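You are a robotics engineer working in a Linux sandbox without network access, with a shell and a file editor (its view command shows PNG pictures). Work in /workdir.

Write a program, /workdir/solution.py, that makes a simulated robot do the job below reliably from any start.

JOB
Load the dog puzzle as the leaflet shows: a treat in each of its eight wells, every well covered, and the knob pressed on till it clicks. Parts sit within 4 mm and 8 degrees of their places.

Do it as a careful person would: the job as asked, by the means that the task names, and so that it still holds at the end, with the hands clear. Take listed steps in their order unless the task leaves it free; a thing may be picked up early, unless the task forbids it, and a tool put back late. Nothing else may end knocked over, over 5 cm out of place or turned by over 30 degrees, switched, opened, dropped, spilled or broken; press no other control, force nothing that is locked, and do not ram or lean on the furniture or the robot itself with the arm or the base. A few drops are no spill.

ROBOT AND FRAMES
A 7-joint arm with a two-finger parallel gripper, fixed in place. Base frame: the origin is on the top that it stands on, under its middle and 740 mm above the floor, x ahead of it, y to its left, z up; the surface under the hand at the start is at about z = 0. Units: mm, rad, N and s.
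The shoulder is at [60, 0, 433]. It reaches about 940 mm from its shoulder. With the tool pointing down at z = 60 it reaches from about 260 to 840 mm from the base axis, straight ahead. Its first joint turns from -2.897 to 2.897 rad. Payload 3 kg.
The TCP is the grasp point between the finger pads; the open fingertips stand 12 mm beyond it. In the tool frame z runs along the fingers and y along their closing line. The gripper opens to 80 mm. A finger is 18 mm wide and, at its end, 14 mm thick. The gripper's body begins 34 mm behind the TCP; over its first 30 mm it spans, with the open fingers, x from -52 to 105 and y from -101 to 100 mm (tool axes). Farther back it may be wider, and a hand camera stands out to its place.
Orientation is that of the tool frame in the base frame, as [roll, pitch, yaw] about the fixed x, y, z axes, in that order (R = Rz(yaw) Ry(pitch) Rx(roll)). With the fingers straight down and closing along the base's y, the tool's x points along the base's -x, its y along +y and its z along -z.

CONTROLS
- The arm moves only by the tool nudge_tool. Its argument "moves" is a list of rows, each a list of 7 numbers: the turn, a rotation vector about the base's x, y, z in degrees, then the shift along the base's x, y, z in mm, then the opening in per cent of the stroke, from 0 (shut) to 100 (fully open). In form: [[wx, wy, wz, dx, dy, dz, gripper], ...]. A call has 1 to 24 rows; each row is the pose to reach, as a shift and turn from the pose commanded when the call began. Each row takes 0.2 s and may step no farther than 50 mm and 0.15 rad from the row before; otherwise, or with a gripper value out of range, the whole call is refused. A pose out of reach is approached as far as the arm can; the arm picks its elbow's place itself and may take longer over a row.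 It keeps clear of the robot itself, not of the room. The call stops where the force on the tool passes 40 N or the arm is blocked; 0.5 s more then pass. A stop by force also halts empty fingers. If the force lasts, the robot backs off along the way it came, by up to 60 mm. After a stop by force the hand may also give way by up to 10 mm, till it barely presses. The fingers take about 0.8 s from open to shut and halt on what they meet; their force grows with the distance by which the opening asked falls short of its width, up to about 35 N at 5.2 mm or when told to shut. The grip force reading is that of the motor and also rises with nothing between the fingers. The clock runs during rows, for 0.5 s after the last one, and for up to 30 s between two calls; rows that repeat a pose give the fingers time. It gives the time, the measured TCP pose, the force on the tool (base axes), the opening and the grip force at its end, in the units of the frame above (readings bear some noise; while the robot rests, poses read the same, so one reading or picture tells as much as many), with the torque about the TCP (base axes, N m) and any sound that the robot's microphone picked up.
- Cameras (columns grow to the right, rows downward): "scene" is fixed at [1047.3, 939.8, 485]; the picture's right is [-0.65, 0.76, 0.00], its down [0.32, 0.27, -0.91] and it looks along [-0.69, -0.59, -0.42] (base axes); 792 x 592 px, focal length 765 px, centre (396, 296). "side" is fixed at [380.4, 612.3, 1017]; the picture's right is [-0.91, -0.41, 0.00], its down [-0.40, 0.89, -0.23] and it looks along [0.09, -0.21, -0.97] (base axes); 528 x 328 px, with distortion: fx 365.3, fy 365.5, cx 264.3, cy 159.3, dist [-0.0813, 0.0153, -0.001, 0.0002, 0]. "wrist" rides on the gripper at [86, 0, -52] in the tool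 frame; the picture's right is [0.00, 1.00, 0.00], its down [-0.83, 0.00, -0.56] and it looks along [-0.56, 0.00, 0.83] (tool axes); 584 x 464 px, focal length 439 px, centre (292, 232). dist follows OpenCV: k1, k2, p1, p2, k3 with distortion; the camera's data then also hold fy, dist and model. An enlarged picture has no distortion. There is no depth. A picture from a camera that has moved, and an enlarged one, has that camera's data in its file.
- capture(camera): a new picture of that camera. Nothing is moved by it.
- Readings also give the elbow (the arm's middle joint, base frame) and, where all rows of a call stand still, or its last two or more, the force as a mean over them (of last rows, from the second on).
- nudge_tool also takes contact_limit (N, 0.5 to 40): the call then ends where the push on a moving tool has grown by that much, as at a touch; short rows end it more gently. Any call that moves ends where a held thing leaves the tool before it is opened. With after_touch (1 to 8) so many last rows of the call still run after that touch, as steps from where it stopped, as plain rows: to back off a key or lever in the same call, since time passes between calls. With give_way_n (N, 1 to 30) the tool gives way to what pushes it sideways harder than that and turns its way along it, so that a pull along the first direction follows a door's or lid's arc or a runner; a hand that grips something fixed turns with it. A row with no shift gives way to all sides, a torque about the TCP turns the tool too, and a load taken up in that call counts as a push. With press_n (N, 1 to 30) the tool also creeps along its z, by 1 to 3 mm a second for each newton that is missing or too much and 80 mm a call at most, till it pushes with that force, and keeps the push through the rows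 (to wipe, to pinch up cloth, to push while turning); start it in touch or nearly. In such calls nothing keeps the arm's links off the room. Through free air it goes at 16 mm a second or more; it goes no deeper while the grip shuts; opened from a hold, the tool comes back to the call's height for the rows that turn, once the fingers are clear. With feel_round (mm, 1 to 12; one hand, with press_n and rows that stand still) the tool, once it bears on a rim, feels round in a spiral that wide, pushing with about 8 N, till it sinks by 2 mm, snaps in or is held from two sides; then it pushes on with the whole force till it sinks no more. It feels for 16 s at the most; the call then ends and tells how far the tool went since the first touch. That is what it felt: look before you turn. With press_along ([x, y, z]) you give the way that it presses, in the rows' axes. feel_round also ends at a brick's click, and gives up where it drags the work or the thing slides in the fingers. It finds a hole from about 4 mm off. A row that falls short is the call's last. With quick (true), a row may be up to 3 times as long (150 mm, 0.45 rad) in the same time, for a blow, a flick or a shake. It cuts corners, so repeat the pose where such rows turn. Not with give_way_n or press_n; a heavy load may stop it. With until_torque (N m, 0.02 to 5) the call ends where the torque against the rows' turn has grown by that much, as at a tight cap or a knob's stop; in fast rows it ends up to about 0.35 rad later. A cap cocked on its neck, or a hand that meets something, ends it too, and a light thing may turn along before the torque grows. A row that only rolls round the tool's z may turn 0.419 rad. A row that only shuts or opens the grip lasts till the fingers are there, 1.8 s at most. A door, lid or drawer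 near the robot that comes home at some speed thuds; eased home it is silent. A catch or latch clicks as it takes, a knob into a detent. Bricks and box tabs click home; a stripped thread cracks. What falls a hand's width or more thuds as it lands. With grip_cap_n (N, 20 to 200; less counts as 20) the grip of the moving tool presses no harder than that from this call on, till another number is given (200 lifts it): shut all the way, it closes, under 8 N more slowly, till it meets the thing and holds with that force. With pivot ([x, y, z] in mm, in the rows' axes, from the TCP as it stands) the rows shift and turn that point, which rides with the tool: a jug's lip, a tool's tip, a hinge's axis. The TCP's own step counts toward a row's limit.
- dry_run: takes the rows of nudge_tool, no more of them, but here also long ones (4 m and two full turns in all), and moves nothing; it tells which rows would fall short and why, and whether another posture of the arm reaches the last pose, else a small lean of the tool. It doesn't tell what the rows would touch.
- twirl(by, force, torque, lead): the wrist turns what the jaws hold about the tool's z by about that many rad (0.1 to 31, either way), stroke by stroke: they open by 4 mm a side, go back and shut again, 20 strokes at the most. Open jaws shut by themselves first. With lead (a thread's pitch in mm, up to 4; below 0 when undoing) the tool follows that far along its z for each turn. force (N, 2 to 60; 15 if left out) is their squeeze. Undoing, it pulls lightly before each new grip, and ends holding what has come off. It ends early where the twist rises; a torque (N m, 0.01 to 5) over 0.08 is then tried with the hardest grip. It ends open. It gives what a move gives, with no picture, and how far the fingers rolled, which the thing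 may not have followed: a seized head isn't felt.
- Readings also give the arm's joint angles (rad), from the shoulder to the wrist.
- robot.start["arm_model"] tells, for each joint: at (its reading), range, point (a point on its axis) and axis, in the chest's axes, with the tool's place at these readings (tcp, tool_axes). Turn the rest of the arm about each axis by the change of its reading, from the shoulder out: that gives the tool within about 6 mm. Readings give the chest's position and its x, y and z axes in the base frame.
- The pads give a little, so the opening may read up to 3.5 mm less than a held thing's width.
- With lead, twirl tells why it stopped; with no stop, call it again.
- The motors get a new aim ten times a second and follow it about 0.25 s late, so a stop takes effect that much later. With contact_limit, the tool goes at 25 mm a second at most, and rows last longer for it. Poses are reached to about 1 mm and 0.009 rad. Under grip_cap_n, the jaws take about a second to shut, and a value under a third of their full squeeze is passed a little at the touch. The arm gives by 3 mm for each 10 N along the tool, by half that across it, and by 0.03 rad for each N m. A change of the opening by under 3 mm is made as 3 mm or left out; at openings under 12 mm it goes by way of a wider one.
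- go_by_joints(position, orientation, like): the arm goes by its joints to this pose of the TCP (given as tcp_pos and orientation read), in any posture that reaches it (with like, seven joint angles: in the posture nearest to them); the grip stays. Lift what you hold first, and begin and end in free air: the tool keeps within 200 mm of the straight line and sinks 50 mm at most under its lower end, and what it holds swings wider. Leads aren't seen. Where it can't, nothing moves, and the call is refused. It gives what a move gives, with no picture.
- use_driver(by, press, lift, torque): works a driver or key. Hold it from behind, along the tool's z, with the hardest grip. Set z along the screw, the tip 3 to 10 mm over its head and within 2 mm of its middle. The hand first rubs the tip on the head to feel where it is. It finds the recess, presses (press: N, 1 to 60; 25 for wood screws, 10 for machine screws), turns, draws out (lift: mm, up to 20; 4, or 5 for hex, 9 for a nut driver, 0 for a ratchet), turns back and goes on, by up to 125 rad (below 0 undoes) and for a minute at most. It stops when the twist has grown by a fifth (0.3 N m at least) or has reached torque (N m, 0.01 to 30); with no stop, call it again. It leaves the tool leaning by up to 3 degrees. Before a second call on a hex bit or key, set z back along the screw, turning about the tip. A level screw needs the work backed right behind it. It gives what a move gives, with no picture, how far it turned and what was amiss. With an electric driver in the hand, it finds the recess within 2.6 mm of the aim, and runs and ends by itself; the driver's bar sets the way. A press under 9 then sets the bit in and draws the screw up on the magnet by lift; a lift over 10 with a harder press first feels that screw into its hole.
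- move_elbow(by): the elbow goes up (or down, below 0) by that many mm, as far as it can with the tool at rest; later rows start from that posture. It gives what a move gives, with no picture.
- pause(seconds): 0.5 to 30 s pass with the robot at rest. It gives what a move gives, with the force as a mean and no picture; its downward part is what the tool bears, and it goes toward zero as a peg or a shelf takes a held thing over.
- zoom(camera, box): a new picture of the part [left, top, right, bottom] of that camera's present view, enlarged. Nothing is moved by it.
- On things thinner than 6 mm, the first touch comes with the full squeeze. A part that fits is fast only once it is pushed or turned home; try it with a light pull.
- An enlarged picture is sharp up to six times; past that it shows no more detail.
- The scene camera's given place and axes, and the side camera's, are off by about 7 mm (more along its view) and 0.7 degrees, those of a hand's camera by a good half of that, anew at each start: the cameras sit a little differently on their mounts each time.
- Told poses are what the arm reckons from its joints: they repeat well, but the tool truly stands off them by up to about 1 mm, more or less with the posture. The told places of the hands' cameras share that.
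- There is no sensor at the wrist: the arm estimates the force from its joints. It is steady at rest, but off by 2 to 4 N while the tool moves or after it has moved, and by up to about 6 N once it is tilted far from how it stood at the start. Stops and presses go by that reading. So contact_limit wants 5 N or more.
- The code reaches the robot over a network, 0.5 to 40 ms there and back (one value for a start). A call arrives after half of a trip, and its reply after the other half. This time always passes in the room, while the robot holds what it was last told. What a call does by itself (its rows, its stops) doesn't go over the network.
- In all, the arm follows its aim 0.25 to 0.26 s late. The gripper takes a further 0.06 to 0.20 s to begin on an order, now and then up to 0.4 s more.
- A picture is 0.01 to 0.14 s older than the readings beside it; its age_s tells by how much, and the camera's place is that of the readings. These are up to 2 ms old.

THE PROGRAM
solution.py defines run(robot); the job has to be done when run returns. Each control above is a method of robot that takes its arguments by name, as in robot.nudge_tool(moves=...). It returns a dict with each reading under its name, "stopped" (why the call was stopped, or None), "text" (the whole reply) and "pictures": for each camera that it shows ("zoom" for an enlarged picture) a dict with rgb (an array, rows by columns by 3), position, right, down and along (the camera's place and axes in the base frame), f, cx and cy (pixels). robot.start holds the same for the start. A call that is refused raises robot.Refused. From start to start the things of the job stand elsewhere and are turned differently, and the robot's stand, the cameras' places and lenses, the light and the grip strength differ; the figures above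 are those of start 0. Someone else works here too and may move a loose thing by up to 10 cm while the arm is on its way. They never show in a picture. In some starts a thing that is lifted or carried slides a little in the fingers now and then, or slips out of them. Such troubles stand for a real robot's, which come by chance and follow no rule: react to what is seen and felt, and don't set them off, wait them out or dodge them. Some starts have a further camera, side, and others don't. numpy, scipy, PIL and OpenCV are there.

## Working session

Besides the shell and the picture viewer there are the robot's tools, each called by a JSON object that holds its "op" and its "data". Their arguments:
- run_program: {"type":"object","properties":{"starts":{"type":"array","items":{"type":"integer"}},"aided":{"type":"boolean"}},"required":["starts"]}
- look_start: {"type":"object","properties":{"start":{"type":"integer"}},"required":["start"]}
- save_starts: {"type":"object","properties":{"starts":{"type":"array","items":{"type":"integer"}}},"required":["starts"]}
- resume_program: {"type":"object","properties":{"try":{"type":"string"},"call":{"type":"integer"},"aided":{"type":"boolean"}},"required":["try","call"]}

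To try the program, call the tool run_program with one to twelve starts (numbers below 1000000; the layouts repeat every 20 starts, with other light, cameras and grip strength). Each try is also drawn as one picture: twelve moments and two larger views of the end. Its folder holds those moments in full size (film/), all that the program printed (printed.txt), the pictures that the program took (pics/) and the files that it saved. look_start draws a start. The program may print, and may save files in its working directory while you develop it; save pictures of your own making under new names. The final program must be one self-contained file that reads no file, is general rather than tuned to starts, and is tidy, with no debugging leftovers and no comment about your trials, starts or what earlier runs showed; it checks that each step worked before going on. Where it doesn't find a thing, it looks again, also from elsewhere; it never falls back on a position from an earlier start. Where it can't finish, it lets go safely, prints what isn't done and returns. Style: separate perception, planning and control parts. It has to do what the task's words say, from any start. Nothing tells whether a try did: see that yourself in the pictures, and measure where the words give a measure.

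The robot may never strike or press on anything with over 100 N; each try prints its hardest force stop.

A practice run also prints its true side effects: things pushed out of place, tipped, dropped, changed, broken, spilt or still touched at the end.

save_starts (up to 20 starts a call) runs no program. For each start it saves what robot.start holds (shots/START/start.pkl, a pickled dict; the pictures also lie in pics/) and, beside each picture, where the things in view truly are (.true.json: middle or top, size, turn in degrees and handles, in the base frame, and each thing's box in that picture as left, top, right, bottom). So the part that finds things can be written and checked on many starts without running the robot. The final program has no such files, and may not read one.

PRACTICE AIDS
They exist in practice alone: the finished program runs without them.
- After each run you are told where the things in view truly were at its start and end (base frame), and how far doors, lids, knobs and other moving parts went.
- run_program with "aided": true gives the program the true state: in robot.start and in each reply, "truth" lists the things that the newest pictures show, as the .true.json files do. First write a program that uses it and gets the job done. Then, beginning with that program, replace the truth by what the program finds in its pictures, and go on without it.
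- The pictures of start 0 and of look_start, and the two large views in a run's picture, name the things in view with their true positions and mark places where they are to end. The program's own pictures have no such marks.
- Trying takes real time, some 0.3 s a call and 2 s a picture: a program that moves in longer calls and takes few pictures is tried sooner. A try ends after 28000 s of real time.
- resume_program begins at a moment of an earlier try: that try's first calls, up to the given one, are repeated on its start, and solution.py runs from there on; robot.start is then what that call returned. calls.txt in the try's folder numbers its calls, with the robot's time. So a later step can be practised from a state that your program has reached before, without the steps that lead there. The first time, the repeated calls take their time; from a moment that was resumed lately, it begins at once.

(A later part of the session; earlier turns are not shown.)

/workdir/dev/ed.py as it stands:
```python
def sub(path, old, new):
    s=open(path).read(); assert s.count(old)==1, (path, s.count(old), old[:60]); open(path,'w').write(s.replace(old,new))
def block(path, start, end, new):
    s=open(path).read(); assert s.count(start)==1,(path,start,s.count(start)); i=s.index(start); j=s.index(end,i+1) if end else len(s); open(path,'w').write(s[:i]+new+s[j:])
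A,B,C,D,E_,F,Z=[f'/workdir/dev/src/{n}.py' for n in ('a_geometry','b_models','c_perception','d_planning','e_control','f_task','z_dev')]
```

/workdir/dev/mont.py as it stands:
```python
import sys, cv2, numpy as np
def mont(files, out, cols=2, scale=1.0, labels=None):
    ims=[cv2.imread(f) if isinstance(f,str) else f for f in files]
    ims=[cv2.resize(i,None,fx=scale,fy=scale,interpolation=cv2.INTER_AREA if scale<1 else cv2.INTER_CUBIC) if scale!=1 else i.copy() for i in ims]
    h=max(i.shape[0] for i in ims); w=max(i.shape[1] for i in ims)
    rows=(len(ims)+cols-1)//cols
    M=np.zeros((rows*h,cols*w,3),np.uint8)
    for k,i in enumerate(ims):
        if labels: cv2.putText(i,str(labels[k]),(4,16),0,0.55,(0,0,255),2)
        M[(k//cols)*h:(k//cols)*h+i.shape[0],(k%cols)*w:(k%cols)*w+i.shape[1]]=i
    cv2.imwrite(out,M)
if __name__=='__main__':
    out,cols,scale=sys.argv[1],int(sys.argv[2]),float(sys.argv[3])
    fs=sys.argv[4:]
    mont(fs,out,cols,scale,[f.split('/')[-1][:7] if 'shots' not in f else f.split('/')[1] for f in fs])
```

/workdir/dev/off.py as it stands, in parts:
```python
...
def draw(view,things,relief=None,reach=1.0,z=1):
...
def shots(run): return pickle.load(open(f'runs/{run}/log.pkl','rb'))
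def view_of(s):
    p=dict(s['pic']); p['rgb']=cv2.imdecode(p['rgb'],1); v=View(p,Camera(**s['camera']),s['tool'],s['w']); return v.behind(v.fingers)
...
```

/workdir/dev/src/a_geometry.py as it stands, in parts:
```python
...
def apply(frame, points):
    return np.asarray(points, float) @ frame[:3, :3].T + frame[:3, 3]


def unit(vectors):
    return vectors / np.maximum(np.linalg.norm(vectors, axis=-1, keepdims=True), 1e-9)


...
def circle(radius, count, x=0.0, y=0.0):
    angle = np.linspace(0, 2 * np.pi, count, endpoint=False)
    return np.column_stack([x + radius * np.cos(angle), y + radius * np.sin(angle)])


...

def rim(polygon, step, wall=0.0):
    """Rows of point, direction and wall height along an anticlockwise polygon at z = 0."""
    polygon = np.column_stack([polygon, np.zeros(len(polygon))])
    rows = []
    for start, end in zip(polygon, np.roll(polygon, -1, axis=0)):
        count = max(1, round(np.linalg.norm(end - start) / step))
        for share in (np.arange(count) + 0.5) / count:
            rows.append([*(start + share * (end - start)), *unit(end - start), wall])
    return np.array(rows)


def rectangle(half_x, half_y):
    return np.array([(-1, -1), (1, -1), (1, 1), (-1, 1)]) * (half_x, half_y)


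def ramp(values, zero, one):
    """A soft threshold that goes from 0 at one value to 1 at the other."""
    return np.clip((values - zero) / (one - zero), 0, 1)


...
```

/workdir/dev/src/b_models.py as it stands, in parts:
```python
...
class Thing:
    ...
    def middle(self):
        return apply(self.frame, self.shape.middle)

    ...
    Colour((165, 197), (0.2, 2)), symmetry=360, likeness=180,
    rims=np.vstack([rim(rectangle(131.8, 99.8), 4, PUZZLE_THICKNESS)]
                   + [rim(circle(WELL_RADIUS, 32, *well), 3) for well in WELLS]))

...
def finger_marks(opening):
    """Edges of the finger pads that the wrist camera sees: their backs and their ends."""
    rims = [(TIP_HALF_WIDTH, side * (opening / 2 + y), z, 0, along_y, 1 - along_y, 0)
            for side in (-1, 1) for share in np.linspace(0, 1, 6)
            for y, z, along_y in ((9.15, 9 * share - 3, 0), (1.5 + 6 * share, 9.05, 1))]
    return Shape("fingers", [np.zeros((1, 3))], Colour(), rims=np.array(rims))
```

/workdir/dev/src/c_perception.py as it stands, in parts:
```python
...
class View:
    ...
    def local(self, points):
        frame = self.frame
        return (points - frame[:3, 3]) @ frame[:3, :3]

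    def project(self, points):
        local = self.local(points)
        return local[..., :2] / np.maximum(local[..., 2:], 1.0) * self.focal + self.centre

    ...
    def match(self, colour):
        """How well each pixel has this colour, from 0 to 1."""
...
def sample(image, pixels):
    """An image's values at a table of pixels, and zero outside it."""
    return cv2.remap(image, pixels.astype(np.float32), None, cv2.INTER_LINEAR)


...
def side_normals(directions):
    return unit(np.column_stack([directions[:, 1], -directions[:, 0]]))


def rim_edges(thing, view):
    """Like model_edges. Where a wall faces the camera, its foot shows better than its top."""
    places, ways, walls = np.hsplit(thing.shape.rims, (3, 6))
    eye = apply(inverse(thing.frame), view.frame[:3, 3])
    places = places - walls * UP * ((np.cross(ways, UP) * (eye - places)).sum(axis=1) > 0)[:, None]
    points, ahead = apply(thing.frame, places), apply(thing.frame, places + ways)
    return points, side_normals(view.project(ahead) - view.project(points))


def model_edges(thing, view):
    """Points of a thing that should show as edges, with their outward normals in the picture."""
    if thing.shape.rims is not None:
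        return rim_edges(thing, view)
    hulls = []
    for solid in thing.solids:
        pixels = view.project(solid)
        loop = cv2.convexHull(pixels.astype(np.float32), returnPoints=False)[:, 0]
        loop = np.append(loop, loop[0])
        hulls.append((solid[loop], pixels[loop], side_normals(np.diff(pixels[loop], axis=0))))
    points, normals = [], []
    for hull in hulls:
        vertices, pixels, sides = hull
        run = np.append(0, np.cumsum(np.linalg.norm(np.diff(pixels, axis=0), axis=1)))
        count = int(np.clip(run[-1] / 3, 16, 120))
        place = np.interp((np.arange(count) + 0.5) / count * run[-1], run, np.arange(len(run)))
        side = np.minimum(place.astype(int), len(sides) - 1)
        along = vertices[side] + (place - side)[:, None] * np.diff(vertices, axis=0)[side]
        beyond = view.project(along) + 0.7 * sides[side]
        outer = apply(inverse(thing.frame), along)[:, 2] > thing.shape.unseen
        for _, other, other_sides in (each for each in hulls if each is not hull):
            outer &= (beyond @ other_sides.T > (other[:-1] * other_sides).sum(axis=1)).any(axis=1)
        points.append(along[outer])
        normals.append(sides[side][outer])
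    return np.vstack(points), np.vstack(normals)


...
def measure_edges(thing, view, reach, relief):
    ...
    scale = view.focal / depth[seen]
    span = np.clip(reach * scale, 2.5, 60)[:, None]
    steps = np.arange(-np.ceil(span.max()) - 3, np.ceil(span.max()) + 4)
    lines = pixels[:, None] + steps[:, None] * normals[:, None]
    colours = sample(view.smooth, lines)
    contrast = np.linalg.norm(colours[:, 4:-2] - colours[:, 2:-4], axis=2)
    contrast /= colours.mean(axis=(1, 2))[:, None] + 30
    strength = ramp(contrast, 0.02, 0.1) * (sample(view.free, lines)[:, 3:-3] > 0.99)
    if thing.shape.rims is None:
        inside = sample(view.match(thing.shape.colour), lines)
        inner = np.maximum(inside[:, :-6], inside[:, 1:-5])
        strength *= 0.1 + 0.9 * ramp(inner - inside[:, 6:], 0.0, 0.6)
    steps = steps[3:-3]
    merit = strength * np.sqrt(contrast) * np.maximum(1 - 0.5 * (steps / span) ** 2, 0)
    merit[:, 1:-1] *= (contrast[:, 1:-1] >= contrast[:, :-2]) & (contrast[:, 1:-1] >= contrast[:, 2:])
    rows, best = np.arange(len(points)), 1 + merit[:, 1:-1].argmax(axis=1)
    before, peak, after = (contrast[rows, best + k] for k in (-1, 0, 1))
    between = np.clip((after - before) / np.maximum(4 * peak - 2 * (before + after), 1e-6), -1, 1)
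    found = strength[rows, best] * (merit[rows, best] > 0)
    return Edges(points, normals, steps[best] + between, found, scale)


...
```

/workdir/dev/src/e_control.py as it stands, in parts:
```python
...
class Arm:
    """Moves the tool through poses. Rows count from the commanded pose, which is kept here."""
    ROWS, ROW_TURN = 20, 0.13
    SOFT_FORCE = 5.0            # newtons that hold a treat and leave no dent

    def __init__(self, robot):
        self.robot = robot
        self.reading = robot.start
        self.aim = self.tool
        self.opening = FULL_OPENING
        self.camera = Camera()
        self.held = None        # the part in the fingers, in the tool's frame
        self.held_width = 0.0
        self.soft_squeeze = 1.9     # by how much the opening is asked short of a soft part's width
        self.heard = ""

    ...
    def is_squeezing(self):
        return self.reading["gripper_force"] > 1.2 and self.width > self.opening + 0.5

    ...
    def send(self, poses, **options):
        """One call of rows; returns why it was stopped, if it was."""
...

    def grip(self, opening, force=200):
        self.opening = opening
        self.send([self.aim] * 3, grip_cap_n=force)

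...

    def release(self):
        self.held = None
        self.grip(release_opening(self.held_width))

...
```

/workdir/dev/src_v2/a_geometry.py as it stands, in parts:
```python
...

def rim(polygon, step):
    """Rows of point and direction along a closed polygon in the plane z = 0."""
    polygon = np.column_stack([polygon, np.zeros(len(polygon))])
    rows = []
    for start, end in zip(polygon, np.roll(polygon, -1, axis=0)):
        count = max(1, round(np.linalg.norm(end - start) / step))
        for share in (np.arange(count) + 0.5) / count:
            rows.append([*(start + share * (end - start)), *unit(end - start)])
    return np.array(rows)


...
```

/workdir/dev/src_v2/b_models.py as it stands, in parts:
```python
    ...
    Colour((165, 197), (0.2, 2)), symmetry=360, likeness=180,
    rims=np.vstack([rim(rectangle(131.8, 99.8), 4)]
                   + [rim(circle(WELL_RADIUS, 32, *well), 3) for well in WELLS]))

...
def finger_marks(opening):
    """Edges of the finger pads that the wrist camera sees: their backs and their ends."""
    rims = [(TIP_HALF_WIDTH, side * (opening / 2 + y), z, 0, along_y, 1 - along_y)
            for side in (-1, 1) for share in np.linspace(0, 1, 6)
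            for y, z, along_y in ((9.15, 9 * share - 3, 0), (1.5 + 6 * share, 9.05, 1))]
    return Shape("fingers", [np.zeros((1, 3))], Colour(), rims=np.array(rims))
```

```bash
cd /workdir && cat dev/src/f_task.py
```

```text
# ======================================================================================
# The job
# ======================================================================================

class GiveUp(Exception):
    """The job can't be finished."""


class Job:
    TRIES = 9                   # for each place

    def __init__(self, robot):
        self.robot = robot
        self.arm = Arm(robot)
        self.scene = None
        self.calibrated = False
        self.clicked = False

    # ---- Getting about and looking ----

    def go(self, goal, room=None):
        arm = self.arm
        way = (goal - arm.aim)[:3, 3]
        if np.hypot(*way[:2]) < 6 and np.linalg.norm(rotation_between(arm.aim, goal)) < 0.07:
            arm.move([goal], 25)
            return
        up, across, down = (room or Room(self.scene)).route(arm.aim, goal, arm.opening, arm.held)
        arm.move(up, 25)
        arm.move(across)
        arm.untwist()
        arm.move(down, 25)

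    def can_reach(self, room, *tools):
        """Whether the arm can go to these poses, one after the other."""
        legs = []
        for start, goal in zip([self.arm.aim, *tools], tools):
            _, across, _ = room.route(start, above(goal, 60), self.arm.opening)
            legs.append(across + [goal])
        return self.arm.can_follow(*legs)

    def first_in_reach(self, room, ways):
        return next((tool for _, tool in itertools.islice(ways, 30) if self.can_reach(room, tool)),
                    None)

    def rise(self, height):
        self.arm.move(rising(self.arm.aim, shift(z=height) @ self.arm.aim), 25)

    def look_from(self, tools):
        views, room = [], Room(self.scene)
        for tool in tools:
            self.go(tool, room)
            views.append(self.past_held(self.arm.look()))
        return views

    def past_held(self, view):
        held = self.arm.held
        solids = Thing(held.shape, view.tool @ held.frame).solids if held else []
        return view.behind(view.fingers + solids)

    def find_table(self):
        """Finds the mat roughly, in the fixed camera's picture or else by looking round."""
        camera = Camera()
        views = [View(self.robot.start["pictures"]["scene"], camera)]
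        balance_colours(camera, views)
        ahead = SHOULDER * (1, 1, 0) + (350, 0, 0)
        mat = find_mat(views, ahead, 900)
        if mat is None or np.ptp(mat.shape.vertices[:, 1]) < 250:
            self.scene = Scene(Thing(Shape("mat", [np.zeros((1, 3))], MAT_COLOUR), shift(*ahead)))
            views = self.look_from([overview_poses(tool_at((azimuth, 500, 0, 0, 0, 0))[:3, 3])[0]
                                    for azimuth in range(90, -91, -30)])
            balance_colours(self.arm.camera, views)
            mat = find_mat(views, ahead, 900)
        if mat is None:
            raise GiveUp("the mat was not found")
        self.scene = Scene(mat)

    def survey(self, widely=False):
        """Looks over the whole table and finds everything anew."""
        arm, scene = self.arm, self.scene
        arm.opening = 66
        targets = list(survey_targets(scene.mat, 170, 140))
        if widely:
            targets += list(survey_targets(scene.mat, 330, 250)[::-1])
        pairs = [self.look_from(overview_poses(target, (-35, 35))) for target in targets]
        views = [view for pair in pairs for view in pair]
        if not self.calibrated:
            balance_colours(arm.camera, views)
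        scene.loose = []
        if not scene.locate_puzzle(views, PUZZLE_SEEN if self.calibrated else 0.3):
            raise Mishap("the puzzle was not found")
        close = self.look_from(puzzle_poses(scene.puzzle))
        if not self.calibrated:
            scene.puzzle = calibrate(arm.camera, scene.puzzle, views + close)
            note("calibrated", scene.puzzle, None, arm.camera.correction[:3, 3].round(1))  #dev
            self.calibrated = True
        elif not scene.follow_puzzle(close):
            raise Mishap("the puzzle has moved")
        scene.mat = find_mat(views, scene.mat.middle, 500) or scene.mat
        views = [aligned(view.behind(view.fingers), scene.puzzle) for view in views + close]
        scene.check_places(views[-2:])
        scene.find_loose(views)
        scene.clutter = find_clutter(pairs, scene.relief())
        note_scene(scene)  #dev

    # ---- Taking a part ----

    def plan(self, parts, place):
        """The part that is easiest to bring to a place, with its room and its plan."""
        options = []
        for part in parts:
            room = Room(self.scene, part)
            ways = plans(room, part, place, self.arm.aim)
            first = next(ways, None)
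            if first:
                options.append((first.cost, part, room, itertools.chain([first], ways)))
                if first.grasp.cost < 3 and not first.staged:
                    break
        for _, part, room, ways in sorted(options, key=lambda option: option[0]):
            for plan in itertools.islice(ways, 60):
                if self.can_reach(room, plan.grasp.tool, plan.release):
                    note("plan", place.name, part.middle.round(), "cost %.1f/%.1f" % (plan.grasp.cost, plan.cost), "staged" * plan.staged, posture(plan.grasp.tool).round(), posture(plan.release).round(), plan.grasp.opening)  #dev
                    return part, room, plan
        raise Mishap(f"no way was found to take a {place.shape.name}")

    def take(self, place):
        """Looks closely at a part for this place and grasps it; returns the plan."""
        arm, scene = self.arm, self.scene
        parts = scene.spare_parts(place.shape)
        if not parts:
            raise Mishap(f"no {place.shape.name} was found")
        part, room, plan = self.plan([part for part in parts if in_track(part, scene.puzzle)] or parts,
                                     place)
        views = []
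        for height in (LOOK_HEIGHT, 24):
            arm.opening = plan.grasp.opening
            self.go(above(plan.grasp.tool, height), room)
            views.append(arm.look())
            part = scene.refit_loose(part, views)
            if part is None:
                raise Mishap(f"the {place.shape.name} has moved")
            part, room, plan = self.plan([part], place)
        grasp = plan.grasp
        arm.opening = grasp.opening
        self.go(above(grasp.tool, 24), room)
        arm.grip(grasp.opening)
        scene.failed_grasps.append(grasp.tool)
        if arm.feel(grasp.tool, step=4, limit=8):
            if distance(arm.tool, grasp.tool) > 3:
                raise Mishap("the fingers met something")
            arm.move([pose(grasp.tool[:3, :3], arm.tool[:3, 3] + 0.7 * UP)])
        if not arm.clasp(grasp.width, soft=place.shape is TREAT):
            arm.grip(grasp.opening)
            raise Mishap(f"the {place.shape.name} was missed")
        scene.failed_grasps.pop()
        scene.loose.remove(part)
        arm.held, arm.held_width = squeezed(part, arm.tool), grasp.width
        return plan

    # ---- Putting it down ----

    def hold(self):
        """What the planners need to know of the hand."""
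        return self.arm.held, release_opening(self.arm.held_width), self.arm.aim

    def held_part(self):
        return Thing(self.arm.held.shape, self.arm.tool @ self.arm.held.frame)

    def check_hold(self):
        """Looks at the part in the fingers; returns the picture with that part masked."""
        view = self.arm.look()
        seen = refit_held(self.arm.held, view)
        if seen.score > 0.4:
            self.arm.held = seen
        return self.past_held(view)

    def set_down(self):
        """Puts the held part on a free spot of the mat."""
        arm, scene, room = self.arm, self.scene, Room(self.scene)
        spots = free_spots(room, arm.held.shape)
        for height in (40, 10):
            tool = self.first_in_reach(room, ways_down(room, spots, *self.hold()))
            if tool is None:
                raise Mishap("there is no room to put a part down")
            self.go(above(tool, height), room)
            if height > 10:
                self.check_hold()
        arm.feel(shift(z=0.3) @ tool)
        part = self.held_part()
        note("put down", part, None, posture(tool).round())  #dev
        arm.release()
        self.rise(LOOK_HEIGHT)
        scene.loose.insert(0, part)
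        if scene.refit_loose(part, [arm.look()]) is None:
            raise Mishap("a part did not stay where it was put")

    def aim_at(self, place):
        """The tool pose that has the held part lowered into its place."""
        room = Room(self.scene)
        tool = self.first_in_reach(room, ways_into(room, place, *self.hold()))
        if tool is None:
            raise Mishap(f"the {place.name} can't be put in as it is held")
        return tool

    def line_up(self, place):
        """Brings the held part over its place and looks at both."""
        scene = self.scene
        for _ in range(2):
            self.go(above(self.aim_at(place), 60))
            view = self.check_hold()
            if scene.follow_puzzle([view]):
                return view
            if not scene.locate_puzzle(self.look_from(puzzle_poses(scene.puzzle))):
                break
        raise Mishap("the puzzle has moved")

    def insert(self, place):
        """Lowers the held part into its place, trying a little aside where it catches."""
        arm, shape = self.arm, place.shape
        enough = {TREAT: 6, SLIDER: 1.6, KNOB: 4.5}.get(shape, shape.entry - 4)
        for aside in ((0, 0), (0, 0), (1.3, 0), (-1.3, 0), (0, 1.3), (0, -1.3)):
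            high_view = self.line_up(place)
            self.go(above(self.aim_at(place), shape.entry + 6))
            self.scene.follow_puzzle([high_view, self.check_hold()])
            tool = shift(*aside) @ self.aim_at(place)
            self.go(above(tool, shape.entry + 5))
            arm.heard = ""
            arm.feel(shift(z=0 if shape is TREAT else -2.5) @ tool)
            note("gap", (arm.tool - tool)[:3, 3].round(1))  #dev
            if arm.tool[2, 3] - tool[2, 3] < enough:
                return
            arm.move([shift(z=shape.entry + 6) @ tool], 10)
        raise Mishap(f"the {place.name} would not go in")

    def push_along(self, place, slider):
        """Pushes a slider with one open finger, so that it finds its own way under the rails' lips.

        The puzzle slides on its mat under a few newtons, so a jam can't be felt. The first push
        is therefore a short one. Returns the slider where it should then be.
        """
        arm, puzzle = self.arm, self.scene.puzzle
        along = np.sign(place.slide) * puzzle.frame[:3, 0]
        way = (place.frame(puzzle) - slider.frame)[:3, 3] @ along
        way = 9 if way > SLIDE - 5 else way + 0.6
        start = pose(arm.aim[:3, :3], arm.tool[:3, 3] + 0.6 * UP)
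        play = (arm.width - arm.held_width) / 2
        arm.move([start] + [shift(*length * along) @ start for length in (way + play, way)], 4)
        return Thing(SLIDER, shift(*way * along) @ slider.frame)

    def press_home(self, most_force):
        """Pushes down in small steps until the knob clicks."""
        arm, start = self.arm, self.arm.aim
        for depth in np.arange(1.5, 26, 1.5):
            if arm.has_heard_click or arm.reading["force"][2] > most_force:
                break
            if arm.send([shift(z=-depth) @ start] * 3):
                break
        self.clicked = self.clicked or arm.has_heard_click
        arm.follow([shift(z=arm.tool[2, 3] - arm.aim[2, 3]) @ arm.aim], 5)

    def press_with_tips(self, place):
        """Presses the knob, which sits on its pin, with the shut fingers."""
        arm = self.arm
        top = apply(place.frame(self.scene.puzzle), (0, 0, KNOB.height + TIP_LENGTH))
        tool = tool_at((*posture(shift(*top))[:3], 45, 0, 0))
        self.go(above(tool, 30))
        arm.grip(0)
        arm.heard = ""
        arm.feel(shift(z=-2) @ tool)
        self.press_home(45)
        self.rise(LOOK_HEIGHT)

    def fill(self, place):
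        """One go at a place. It may only bring the part a step nearer to it."""
        arm, scene = self.arm, self.scene
        plan = self.take(place)
        if not in_track(self.held_part(), scene.puzzle):
            if plan.staged:
                self.set_down()
                return
            self.insert(place)
        if place.shape is KNOB:
            self.press_home(32)
        part = self.held_part()
        arm.release()
        if place.slide and closes_along_track(arm.tool, scene.puzzle):
            part = self.push_along(place, part)
        self.rise(LOOK_HEIGHT)
        view = arm.look()
        covered = view.behind(view.blockers + ([] if place.shape is TREAT else part.solids))
        steady = scene.follow_puzzle([covered])
        if steady and scene.is_filled(place, [view]):
            scene.filled.add(place)
            return
        if place.shape is not TREAT:
            scene.loose.append(part)
        if not (steady and in_track(part, scene.puzzle)):
            raise Mishap(f"the {place.name} does not sit right")

    # ---- The whole ----

    def recover(self, widely):
        """Gets the hand free and clear, then surveys the table."""
        if self.arm.held is not None:
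            self.set_down()
        if self.arm.aim[2, 3] < 150:
            self.rise(LOOK_HEIGHT)
        self.survey(widely)

    def to_do(self):
        return [place for place in PLACES
                if place not in self.scene.filled or place.shape is KNOB and not self.clicked]

    def advance(self, place):
        """One go at the next place, and a look at the whole puzzle after the last."""
        scene = self.scene
        if place in scene.filled:
            self.press_with_tips(place)
        else:
            self.fill(place)
        if not self.to_do():
            views = self.look_from(puzzle_poses(scene.puzzle))
            scene.follow_puzzle(views)
            scene.check_places(views)
            if self.to_do():
                raise Mishap(f"the {self.to_do()[0].name} does not sit right")

    def load(self):
        self.find_table()
        tries, mishaps, surveyed = dict.fromkeys(PLACES, 0), 0, False
        while self.to_do():
            place = self.to_do()[0]
            tries[place] += 1
            if tries[place] > self.TRIES:
                raise GiveUp(f"the {place.name} failed too often")
            try:
                if not surveyed:
                    self.recover(widely=mishaps > 1)
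                    surveyed = True
                for place in self.to_do()[:1]:
                    self.advance(place)
                mishaps = 0
            except Mishap as mishap:
                print(f"Looking again: {mishap}.")
                note("MISHAP", mishap)  #dev
                mishaps, surveyed = mishaps + 1, False

    def retire(self):
        """Leaves the hand empty and clear of the table."""
        arm = self.arm
        try:
            if arm.held is not None:
                self.set_down()
        except Mishap:
            if arm.held is not None:
                arm.feel(shift(z=-arm.aim[2, 3]) @ arm.aim, step=4)
                arm.release()
        arm.follow(rising(arm.aim, shift(z=max(200 - arm.aim[2, 3], 0)) @ arm.aim), 25)


def run(robot):
    job = Job(robot)
    try:
        job.load()
    except (GiveUp, robot.Refused) as problem:
        print(f"Stopping: {problem}.")
    job.retire()
    undone = job.to_do() if job.scene else PLACES
    print("Not done: " + ", ".join(place.name for place in undone) if undone
          else "The puzzle is loaded.")
```

```bash
cd /workdir && cat dev/grip_exp.py dev/t_puz.py dev/off.py dev/sum.py dev/ev.sh; ls runs | tail -30
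```

```text
import numpy as np
SPOTS=[(598,267,25.3),(668,363,25.3),(652,460,25.3),(588,228,25.3),(695,184,17.5)]
def run(robot):
    st={"w":34.6,"r":robot.start,"k":-1}
    def g(w,n=3,**o):
        st["w"]=w
        st["r"]=r=robot.nudge_tool(moves=[[0,0,0,0,0,0,w/0.8]]*n,**o); return r
    def ramp(ws,**o):
        st["w"]=ws[-1]
        st["r"]=r=robot.nudge_tool(moves=[[0,0,0,0,0,0,float(w)/0.8] for w in ws],**o); return r
    def mv(x=None,y=None,z=None,rz=0):
        p=np.array(st["r"]["tcp_pos"]); d=np.array([0 if v is None else v-p[i] for i,v in enumerate((x,y,z))])
        st["r"]=robot.nudge_tool(moves=[[0,0,rz*min(k,14)/14,*(d*min(k,14)/14).tolist(),st["w"]/0.8] for k in range(1,17)])
    def nxt():
        st["k"]+=1
        if st["k"]>=len(SPOTS): return False
        x,y,z=SPOTS[st["k"]]
        g(30,grip_cap_n=200)
        if st["k"]: mv(z=90); mv(x,y)
        else: mv(x,y,200,rz=90)
        mv(x,y,z); return True
    nxt()
    for name,count,fn in VARIANTS(g,ramp):
        out=[]
        for i in range(count):
            g(34.6,grip_cap_n=200); t=st["r"]["clock"]; r=fn()
            out.append(f'{r["gripper_width"]}/{r["gripper_force"]}'+("LEFT" if r["stopped"] else ""))
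            if r["stopped"] or r["gripper_force"]>16 or r["gripper_force"]<1:
                if not nxt(): print(name,*out); return
                if sum("LEFT" in o for o in out)>=LIMIT: break
        print(name,f'({r["clock"]-t:.1f}s)',*out)
    g(30); mv(z=90)
exec(open('dev/off.py').read())
from multiprocessing import Pool
def work(run):
    S=shots(run); out=[]; done=set()
    fr=[f for s in S[10:60] for key,n,f in s['fits'] if key=='puzzle']
    ref=fr[0].copy(); ref[:3,3]=np.median([f[:3,3] for f in fr],0)
    sc=Scene(Thing(Shape('mat',[np.zeros((1,3))],MAT_COLOUR),shift(*ref[:2,3])))
    for k,s in enumerate(S):
        keys=[key for key,n,f in s['fits']]
        seated=[key[7:] for key in keys if key.startswith('seated')]
        if len(seated)==1: done.add(seated[0])
        if 'puzzle' in keys and k>10 and (len(done)>0 or k%3==0):
            sc.filled={p for p in PLACES if p.name in done}; v=view_of(s)
            if s['held']: v=v.behind(v.fingers+Thing(SH[s['held'][0]],s['tool']@s['held'][1]).solids)
            t=sc.fitted_puzzle(Thing(PUZZLE,ref),[v],(2,2,0.4,0.1,0.1,0.7),5)
            post=apply(t.frame,(*POST,0))-apply(ref,(*POST,0))
            out.append((np.hypot(*post[:2]),t.score,len(done),run,k))
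    return out
runs=['017_start41','017_start48','018_start49','018_start50','018_start54','018_start57','018_start58','017_start45']
with Pool(2) as P: R=sum(P.map(work,runs),[])
for lo,hi in ((0,0),(1,3),(4,6),(7,8)):
    v=np.array([r[:2] for r in R if lo<=r[2]<=hi]); print(lo,hi,len(v),'err',np.round(np.percentile(v[:,0],[50,90,100]),2).tolist(),'score',np.round(np.percentile(v[:,1],[0,10,50]),2).tolist())
print([(round(r[0],1),round(r[1],2),*r[2:]) for r in sorted(R,reverse=True)[:5]])
import pickle,json,sys,time,glob
sys.path.insert(0,'dev')
from mont import mont
exec(''.join(open(f'dev/src/{n}.py').read() for n in ('a_geometry','b_models','c_perception','d_planning')))
np.set_printoptions(suppress=True,linewidth=200,precision=1)
def note(*a): pass
SH={s.name:s for s in PARTS+(PUZZLE,)}
N={'meaty dog treat':TREAT,'sliding cover':SLIDER,'stop block':BLOCK,'hiding cup':CUP,'swivel bone':BONE,'dog puzzle base':PUZZLE}
def draw(view,things,relief=None,reach=1.0,z=1):
    im=cv2.resize(view.smooth[...,::-1].astype(np.uint8),None,fx=z,fy=z,interpolation=cv2.INTER_CUBIC).copy()
    fr=cv2.resize(view.free,None,fx=z,fy=z)<.5; im[fr]=im[fr]*.7+(50,0,50)
    for t in things:
        e=measure_edges(t,view,reach,relief)
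        if e is None: continue
        for p,o,s,sc in zip(view.project(e.points),e.offsets,e.strengths,e.scale):
            ok=s*np.exp(-.5*o*o/(1+(.45*sc)**2))>.5
            cv2.circle(im,tuple(np.rint((p+.5)*z-.5).astype(int).tolist()),0 if z*sc<1.5 else 1,(0,255,0) if ok else (0,0,255),-1)
    return im
def load_scene(f):
    d=pickle.load(open(f,'rb'))
    sc=Scene(Thing(Shape('mat',d['mat'][0],MAT_COLOUR),d['mat'][1]))
    sc.puzzle=Thing(PUZZLE,d['puzzle']); sc.clutter=Relief(d['clutter'][0],np.kron(d['clutter'][1],np.ones((5,5),np.float32)))
    sc.loose=[Thing(SH[n],fr,.9) for n,fr in d['loose']]; sc.filled={p for p in PLACES if p.name in d['filled']}
    return sc
def shots(run): return pickle.load(open(f'runs/{run}/log.pkl','rb'))
def view_of(s):
    p=dict(s['pic']); p['rgb']=cv2.imdecode(p['rgb'],1); v=View(p,Camera(**s['camera']),s['tool'],s['w']); return v.behind(v.fingers)
def fits_of(s): return [Thing(SH[n].seated() if k.startswith('seated') else SH[n],(s['tool']@f if k=='held' else f)) for k,n,f in s['fits'] if n in SH]
import sys,glob,re,os
for d in sorted(glob.glob(f'/workdir/runs/{sys.argv[1]}_*')):
    if not os.path.exists(d+'/log.txt'): continue
    L=open(d+'/log.txt').read().splitlines()
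    t=[m for l in L for m in re.findall(r'mv t(\d+)',l)]
    print('==',os.path.basename(d),'t',t[-1] if t else 0,'staged',sum('put down' in l for l in L),'SLID',sum('SLID' in l for l in L),'|',open(d+'/printed.txt').read().strip().splitlines()[-1][:150])
    for i,l in enumerate(L):
        if 'MISHAP' in l or 'Traceback' in l or ('STOP' in l and 'changed by as much' not in l): print('   ',i+1,re.sub(r'.*STOP','STOP',l)[:130])
#!/bin/bash
# usage: ev.sh run pattern before [after]
grep -n -B${3:-8} -A${4:-0} "$2" runs/$1/log.txt | sed -e 's/ q\[[^]]*\]//' -e 's/stopped in //' -e 's/: the force on the tool changed.*/ touch/' -e 's/  */ /g' -e "s/{'contact_limit'/{cl/" -e "s/{'grip_cap_n'/{cap/" | cut -c1-${W:-165}
012_start24
012_start26
012_start31
012_start32
013_start40
013_start43
013_start44
013_start46
013_start51
013_start52
014_start46
015_start46
016_start46
017_start41
017_start45
017_start46
017_start47
017_start48
017_start51
018_start49
018_start50
018_start53
018_start54
018_start55
018_start56
018_start57
018_start58
018_start59
019_start53
020_start53
```

```bash
cd /workdir && cat runs/019_start53/printed.txt; echo; cat runs/020_start53/printed.txt; tail -12 solution.py
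```

```text
one nocap 15 (1.3s) 16.2/4.6 16.2/4.3 16.2/4.5 16.2/4.5 16.2/4.7 16.2/4.8 16.2/4.8 16.2/4.4 16.2/3.7 16.2/4.5 16.2/4.2 16.2/4.5 16.2/4.9 16.2/4.6
two nocap 15 (2.7s) 16.2/4.8 16.2/4.4 16.2/4.0 16.2/4.7 16.2/4.7 16.2/4.5 16.2/4.3 16.2/5.0 16.2/5.3 16.2/4.6 16.2/4.1 16.2/4.4 16.2/4.8 16.2/4.4
one cap 15 (2.3s) 16.2/4.4 24.8/0.1LEFT
two cap 14.1 (3.7s) 15.4/9.2 15.7/9.0 15.4/12.0 15.7/9.9 15.7/9.1 15.7/9.3 15.4/12.5 15.7/8.9 15.7/7.9 15.7/8.5 15.7/8.9 15.7/8.6 15.4/9.6 15.7/9.2
two cap 15 (3.1s) 15.9/5.8 10.5/44.2LEFT

two nocap 15.4 (2.7s) 16.2/4.6 16.2/4.4 16.2/4.0 16.2/4.8 16.2/4.4 16.2/4.1 16.2/4.4 16.2/4.4 16.2/4.2 16.2/4.7 16.2/4.6 16.2/3.8 16.2/4.6 16.2/5.0 16.2/4.1 16.2/4.6 16.2/4.6 16.2/4.4 16.2/4.2 16.2/4.2 16.2/4.3 16.2/4.3 16.2/4.5 16.2/4.5 16.2/4.2
two nocap 14.7 (3.0s) 14.3/0.1LEFT 15.9/7.3 15.9/5.0 15.7/9.2 15.9/6.0 10.3/43.2LEFT
one nocap 15.4 (1.3s) 16.2/4.4 16.2/5.2 16.2/4.3 16.2/4.1 16.2/4.7 16.2/4.1 16.2/4.1 16.2/4.4 16.2/5.0 16.2/4.2 16.2/4.1 16.2/4.4 16.2/4.5 16.2/4.3 16.2/5.0 16.2/4.3 16.2/4.3 16.2/5.1 16.2/4.5 16.2/4.6 16.2/5.0 16.2/4.9 16.2/4.4 16.2/4.2 16.2/4.5
one nocap 14.7 (1.8s) 15.7/9.6 15.9/6.2 15.9/6.2 15.9/6.1 15.9/5.6 15.7/9.1 15.9/6.1 15.9/5.9 14.6/0.9LEFT 15.9/6.2 15.9/6.0 15.9/5.9 15.7/8.7 15.9/5.8 15.4/3.0LEFT
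            out.append(f'{r["gripper_width"]}/{r["gripper_force"]}'+("LEFT" if r["stopped"] else ""))
            if r["stopped"] or r["gripper_force"]>16 or r["gripper_force"]<1:
                if not nxt(): print(name,*out); return
                if sum("LEFT" in o for o in out)>=LIMIT: break
        print(name,f'({r["clock"]-t:.1f}s)',*out)
    g(30); mv(z=90)
LIMIT=2
def VARIANTS(g,ramp): return [
 ("two nocap 15.4",25,lambda: (g(20.1),g(15.4))[1]),
 ("two nocap 14.7",25,lambda: (g(20.1),g(14.7))[1]),
 ("one nocap 15.4",25,lambda: g(15.4)),
 ("one nocap 14.7",25,lambda: g(14.7))]
```

```bash
cd /workdir && cat > /tmp/e1.py <<'EOF'
exec(open('/workdir/dev/ed.py').read())
sub(E_,'''    SOFT_FORCE = 5.0            # newtons that hold a treat and leave no dent
''','''    SOFT_SQUEEZE = 1.15         # asked short of a treat's width, this holds it with a few newtons
''')
sub(E_,'''        self.soft_squeeze = 1.9     # by how much the opening is asked short of a soft part's width
''','')
sub(E_,'''self.reading["gripper_force"] > 1.2 and self.width > self.opening + 0.5''','''self.reading["gripper_force"] > 1.0 and self.width > self.opening + 0.3''')
block(E_,'    def grip(self','    def release(self','''    def grip(self, opening):
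        self.opening = opening
        self.send([self.aim] * 3)

    def clasp(self, width, soft):
        """Closes on a part of this width, lightly if it is soft; True if it is then held."""
        self.grip(width + 3.3)
        if soft and self.is_squeezing:
            return False
        self.grip(width - self.SOFT_SQUEEZE if soft else 0)
        return self.is_squeezing and -4 < self.width - width < 2.5

''')
EOF
cat dev/ed.py; python3 /tmp/e1.py; sed -n '/def grip/,/def untwist/p' dev/src/e_control.py; time python3 dev/t_puz.py
```

```text
def sub(path, old, new):
    s=open(path).read(); assert s.count(old)==1, (path, s.count(old), old[:60]); open(path,'w').write(s.replace(old,new))
def block(path, start, end, new):
    s=open(path).read(); assert s.count(start)==1,(path,start,s.count(start)); i=s.index(start); j=s.index(end,i+1) if end else len(s); open(path,'w').write(s[:i]+new+s[j:])
A,B,C,D,E_,F,Z=[f'/workdir/dev/src/{n}.py' for n in ('a_geometry','b_models','c_perception','d_planning','e_control','f_task','z_dev')]
    def grip(self, opening):
        self.opening = opening
        self.send([self.aim] * 3)

    def clasp(self, width, soft):
        """Closes on a part of this width, lightly if it is soft; True if it is then held."""
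        self.grip(width + 3.3)
        if soft and self.is_squeezing:
            return False
        self.grip(width - self.SOFT_SQUEEZE if soft else 0)
        return self.is_squeezing and -4 < self.width - width < 2.5

    def release(self):
        self.held = None
        self.grip(release_opening(self.held_width))

    def untwist(self):
0 0 68 err [0.32, 0.66, 3.29] score [0.58, 0.82, 0.92]
1 3 91 err [0.34, 0.81, 2.27] score [0.54, 0.7, 0.91]
4 6 73 err [0.43, 0.86, 3.56] score [0.54, 0.87, 0.93]
7 8 53 err [0.45, 1.49, 3.56] score [0.78, 0.88, 0.92]
[(np.float64(3.6), 0.87, 6, '017_start48', 88), (np.float64(3.6), 0.95, 7, '018_start58', 129), (np.float64(3.3), 0.69, 0, '018_start58', 63), (np.float64(2.7), 0.92, 7, '018_start58', 159), (np.float64(2.3), 0.55, 2, '018_start57', 62)]
real	0m4.256s
user	0m6.800s
sys	0m0.637s
```

```bash
cd /workdir && cat > /tmp/v.py <<'EOF'
exec(open('dev/off.py').read())
ims=[]
for run,k in [('017_start48',88),('018_start58',129),('018_start58',63),('018_start58',159)]:
    S=shots(run)
    fr=[f for s in S[10:60] for key,n,f in s['fits'] if key=='puzzle']
    ref=fr[0].copy(); ref[:3,3]=np.median([f[:3,3] for f in fr],0)
    s=S[k]; v=view_of(s)
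    im=cv2.resize(v.smooth[...,::-1].astype(np.uint8),None,fx=1.5,fy=1.5,interpolation=cv2.INTER_CUBIC).copy()
    r=PUZZLE.rims
    for z,c in ((0,(0,0,255)),(-26,(0,255,255))):
        P=r[:,:3]+np.array([0,0,z])*(r[:,6:]>0)
        W=apply(ref,P); ok=v.local(W)[:,2]>30
        for p in v.project(W)[ok][::2]:
            cv2.circle(im,tuple(np.rint((p+.5)*1.5-.5).astype(int).tolist()),1,c,-1)
    ims.append(im)
cv2.imwrite('dev/img/p.png',np.vstack([np.hstack(ims[:2]),np.hstack(ims[2:])]))
EOF
python3 /tmp/v.py
```

```text
(no output)
```

View /workdir/dev/img/p.png

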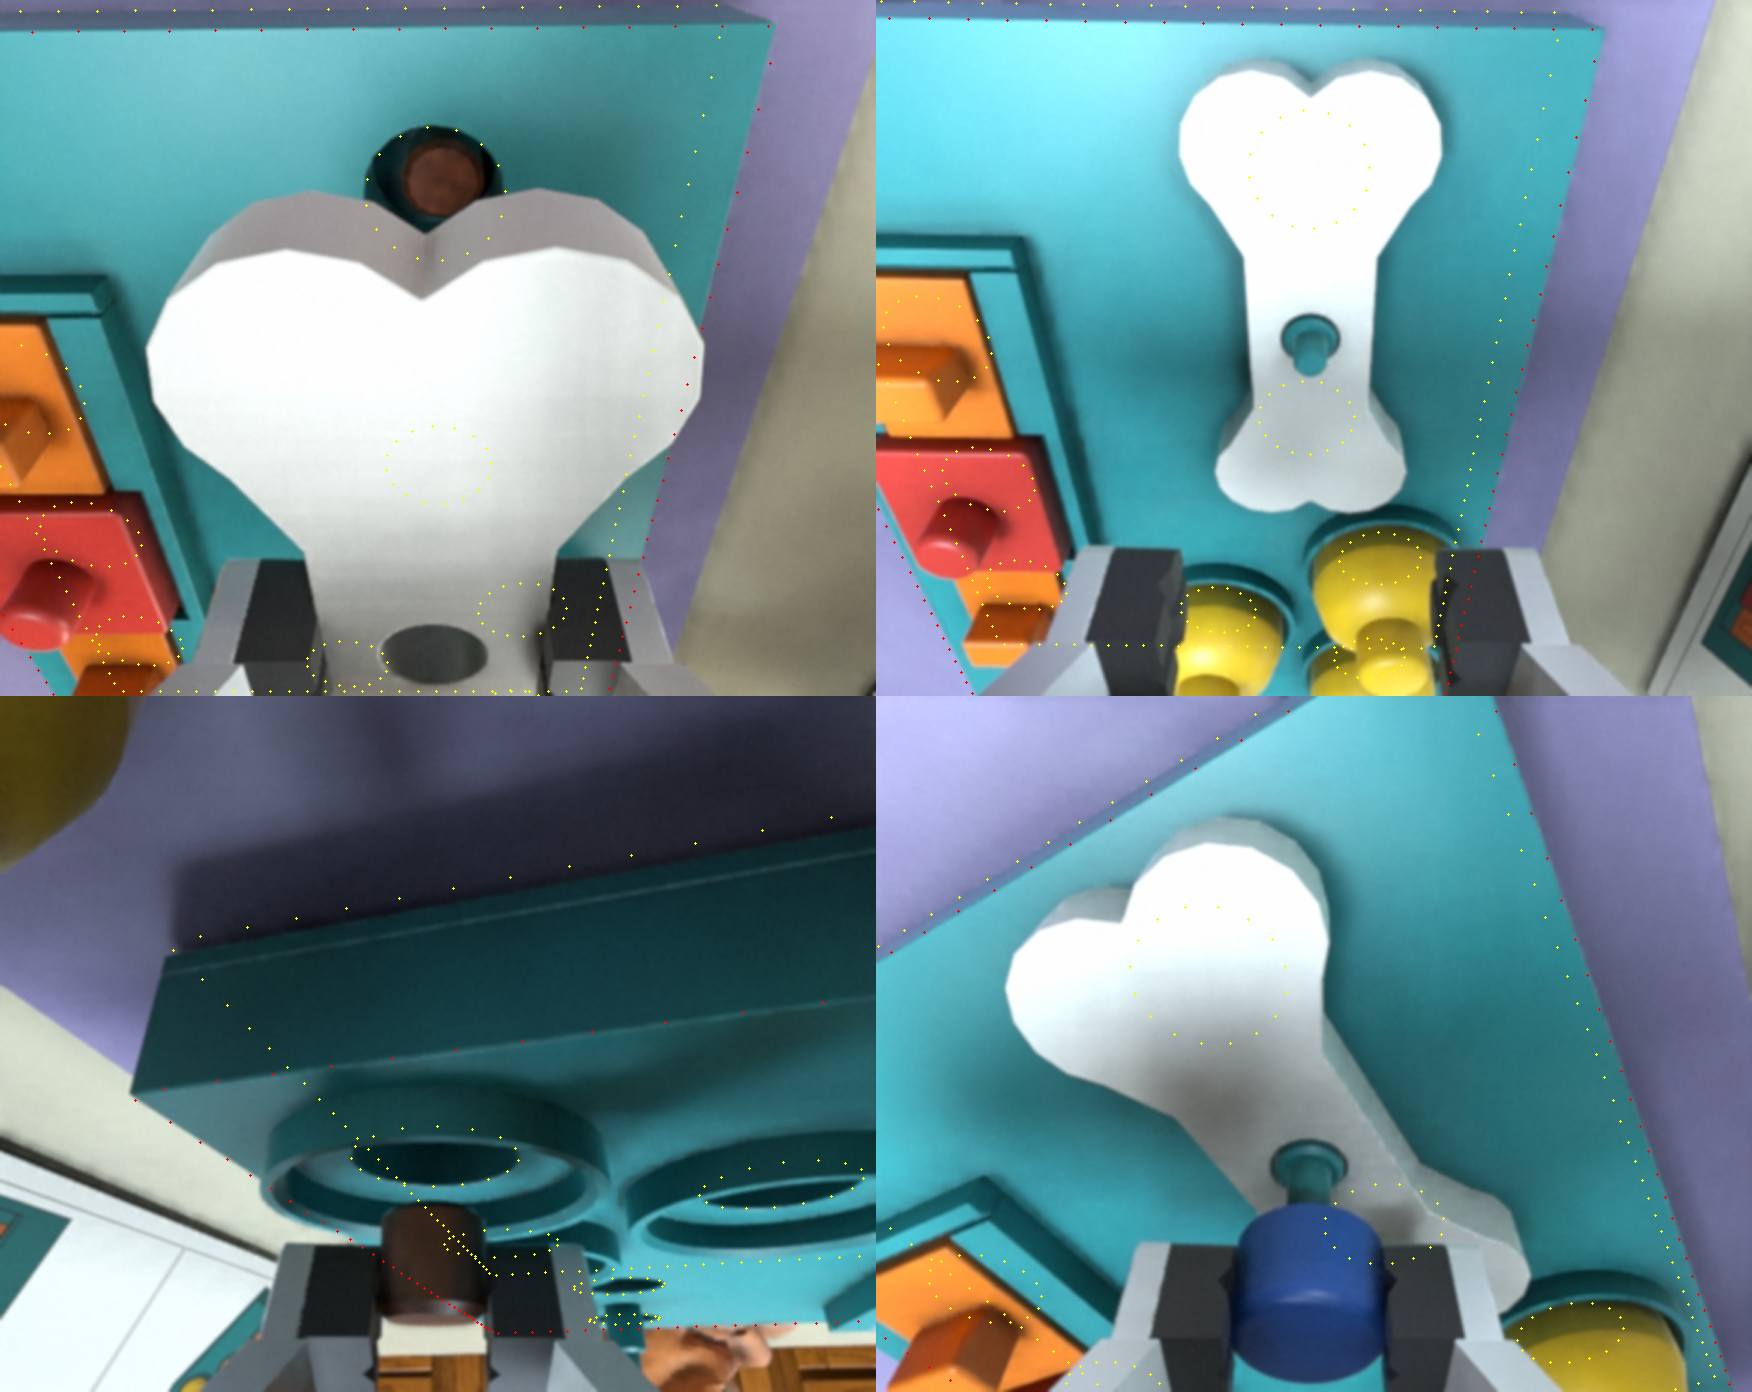

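```bash
cd /workdir && cat > /tmp/e2.py <<'EOF'
exec(open('/workdir/dev/ed.py').read())
block(A,'def rim(','def rectangle','''def rim(polygon, step, outer=False):
    """Rows of point, direction and whether it is an outer edge, along a polygon at z = 0."""
    polygon = np.column_stack([polygon, np.zeros(len(polygon))])
    rows = []
    for start, end in zip(polygon, np.roll(polygon, -1, axis=0)):
        count = max(1, round(np.linalg.norm(end - start) / step))
        for share in (np.arange(count) + 0.5) / count:
            rows.append([*(start + share * (end - start)), *unit(end - start)])
    return np.array(rows)


''')
sub(A,'''def rim(polygon, step, outer=False):
    """Rows of point, direction and whether it is an outer edge, along a polygon at z = 0."""''','''def rim(polygon, step):
    """Rows of point and direction along a polygon at z = 0 that has its material on the left."""''')
sub(B,'''rim(rectangle(131.8, 99.8), 4, PUZZLE_THICKNESS)]
                   + [rim(circle(WELL_RADIUS, 32, *well), 3) for well in WELLS]))''','''rim(rectangle(131.8, 99.8), 4)]
                   + [rim(circle(WELL_RADIUS, 32, *well)[::-1], 3) for well in WELLS]))''')
sub(B,'0, along_y, 1 - along_y, 0)','0, along_y, 1 - along_y)')
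block(C,'def rim_edges','def model_edges','')
sub(C,'''        return rim_edges(thing, view)
''','''        places, ways = np.hsplit(thing.shape.rims, 2)
        points, ahead = apply(thing.frame, places), apply(thing.frame, places + ways)
        return points, side_normals(view.project(ahead) - view.project(points))
''')
EOF
python3 /tmp/e2.py; python3 dev/t_puz.py
cat > /tmp/n.py <<'EOF'
exec(open('dev/off.py').read())
S=shots('018_start58'); s=S[129]; v=view_of(s)
t=[Thing(PUZZLE,f) for k,n,f in s['fits'] if k=='puzzle'][0]
p,n=model_edges(t,v); px=v.project(p); c=v.project(t.middle[None])
ok=(px>0).all(1)&(px<(584,464)).all(1)
print(np.sign(((px-c)*n).sum(1))[ok][:40])
EOF
python3 /tmp/n.py
```

```text
0 0 68 err [0.3, 0.56, 0.69] score [0.58, 0.82, 0.92]
1 3 91 err [0.32, 0.7, 2.27] score [0.54, 0.7, 0.92]
4 6 73 err [0.41, 0.74, 2.26] score [0.54, 0.84, 0.92]
7 8 53 err [0.34, 0.82, 2.8] score [0.78, 0.85, 0.91]
[(np.float64(2.8), 0.86, 7, '017_start48', 93), (np.float64(2.4), 0.84, 7, '018_start57', 93), (np.float64(2.3), 0.55, 2, '018_start57', 62), (np.float64(2.3), 0.76, 4, '017_start48', 79), (np.float64(1.9), 0.81, 8, '018_start57', 95)]
[-1. -1. -1. -1. -1. -1. -1. -1. -1. -1. -1. -1. -1. -1. -1. -1. -1. -1. -1. -1. -1. -1. -1. -1. -1. -1. -1. -1. -1. -1. -1. -1. -1. -1. -1. -1. -1. -1. -1. -1.]
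```

```bash
cd /workdir && cat > /tmp/e3.py <<'EOF'
exec(open('/workdir/dev/ed.py').read())
sub(A,'material on the left','material on the right')
sub(B,'''rim(rectangle(131.8, 99.8), 4)]
                   + [rim(circle(WELL_RADIUS, 32, *well)[::-1], 3) for well in WELLS]))''','''rim(rectangle(131.8, 99.8)[::-1], 4)]
                   + [rim(circle(WELL_RADIUS, 32, *well), 3) for well in WELLS]))''')
sub(C,'''    if thing.shape.rims is None:
        inside = sample(view.match(thing.shape.colour), lines)
        inner = np.maximum(inside[:, :-6], inside[:, 1:-5])
        strength *= 0.1 + 0.9 * ramp(inner - inside[:, 6:], 0.0, 0.6)
    steps = steps[3:-3]
    merit = strength * np.sqrt(contrast) * np.maximum(1 - 0.5 * (steps / span) ** 2, 0)
''','''    inside = sample(view.match(thing.shape.colour), lines)
    inner = np.maximum(inside[:, :-6], inside[:, 1:-5])
    steps = steps[3:-3]
    merit = np.sqrt(contrast) * np.maximum(1 - 0.5 * (steps / span) ** 2, 0)
    if thing.shape.rims is None:
        strength *= 0.1 + 0.9 * ramp(inner - inside[:, 6:], 0.0, 0.6)
    else:
        merit *= 0.2 + 0.8 * inside[:, 1:-5]
    merit *= strength
''')
EOF
python3 /tmp/e3.py; python3 dev/t_puz.py
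```

```text
0 0 68 err [0.3, 0.56, 0.68] score [0.58, 0.82, 0.92]
1 3 91 err [0.31, 0.7, 2.32] score [0.54, 0.7, 0.92]
4 6 73 err [0.42, 0.7, 1.77] score [0.54, 0.85, 0.92]
7 8 53 err [0.33, 0.77, 0.91] score [0.78, 0.86, 0.91]
[(np.float64(2.3), 0.55, 2, '018_start57', 62), (np.float64(1.8), 0.72, 5, '017_start41', 84), (np.float64(1.5), 0.56, 2, '018_start49', 70), (np.float64(1.1), 0.59, 5, '018_start49', 103), (np.float64(1.0), 0.95, 4, '018_start58', 114)]
```

```bash
cd /workdir && cat > /tmp/v.py <<'EOF'
exec(open('dev/off.py').read())
ims=[]
for run,k in [('018_start57',62),('017_start41',84),('018_start49',70),('018_start49',103)]:
    S=shots(run)
    fr=[f for s in S[10:60] for key,n,f in s['fits'] if key=='puzzle']
    ref=fr[0].copy(); ref[:3,3]=np.median([f[:3,3] for f in fr],0)
    s=S[k]; v=view_of(s)
    print([key for key,n,f in s['fits']], s['held'] and s['held'][0])
    ims.append(draw(v,[Thing(PUZZLE,ref)],z=1.25))
cv2.imwrite('dev/img/p.png',np.vstack([np.hstack(ims[:2]),np.hstack(ims[2:])]))
EOF
python3 /tmp/v.py
```

```text
['puzzle', 'seated right slider'] None
['held', 'puzzle'] cup
['puzzle', 'seated right slider'] None
['held', 'puzzle'] cup
```

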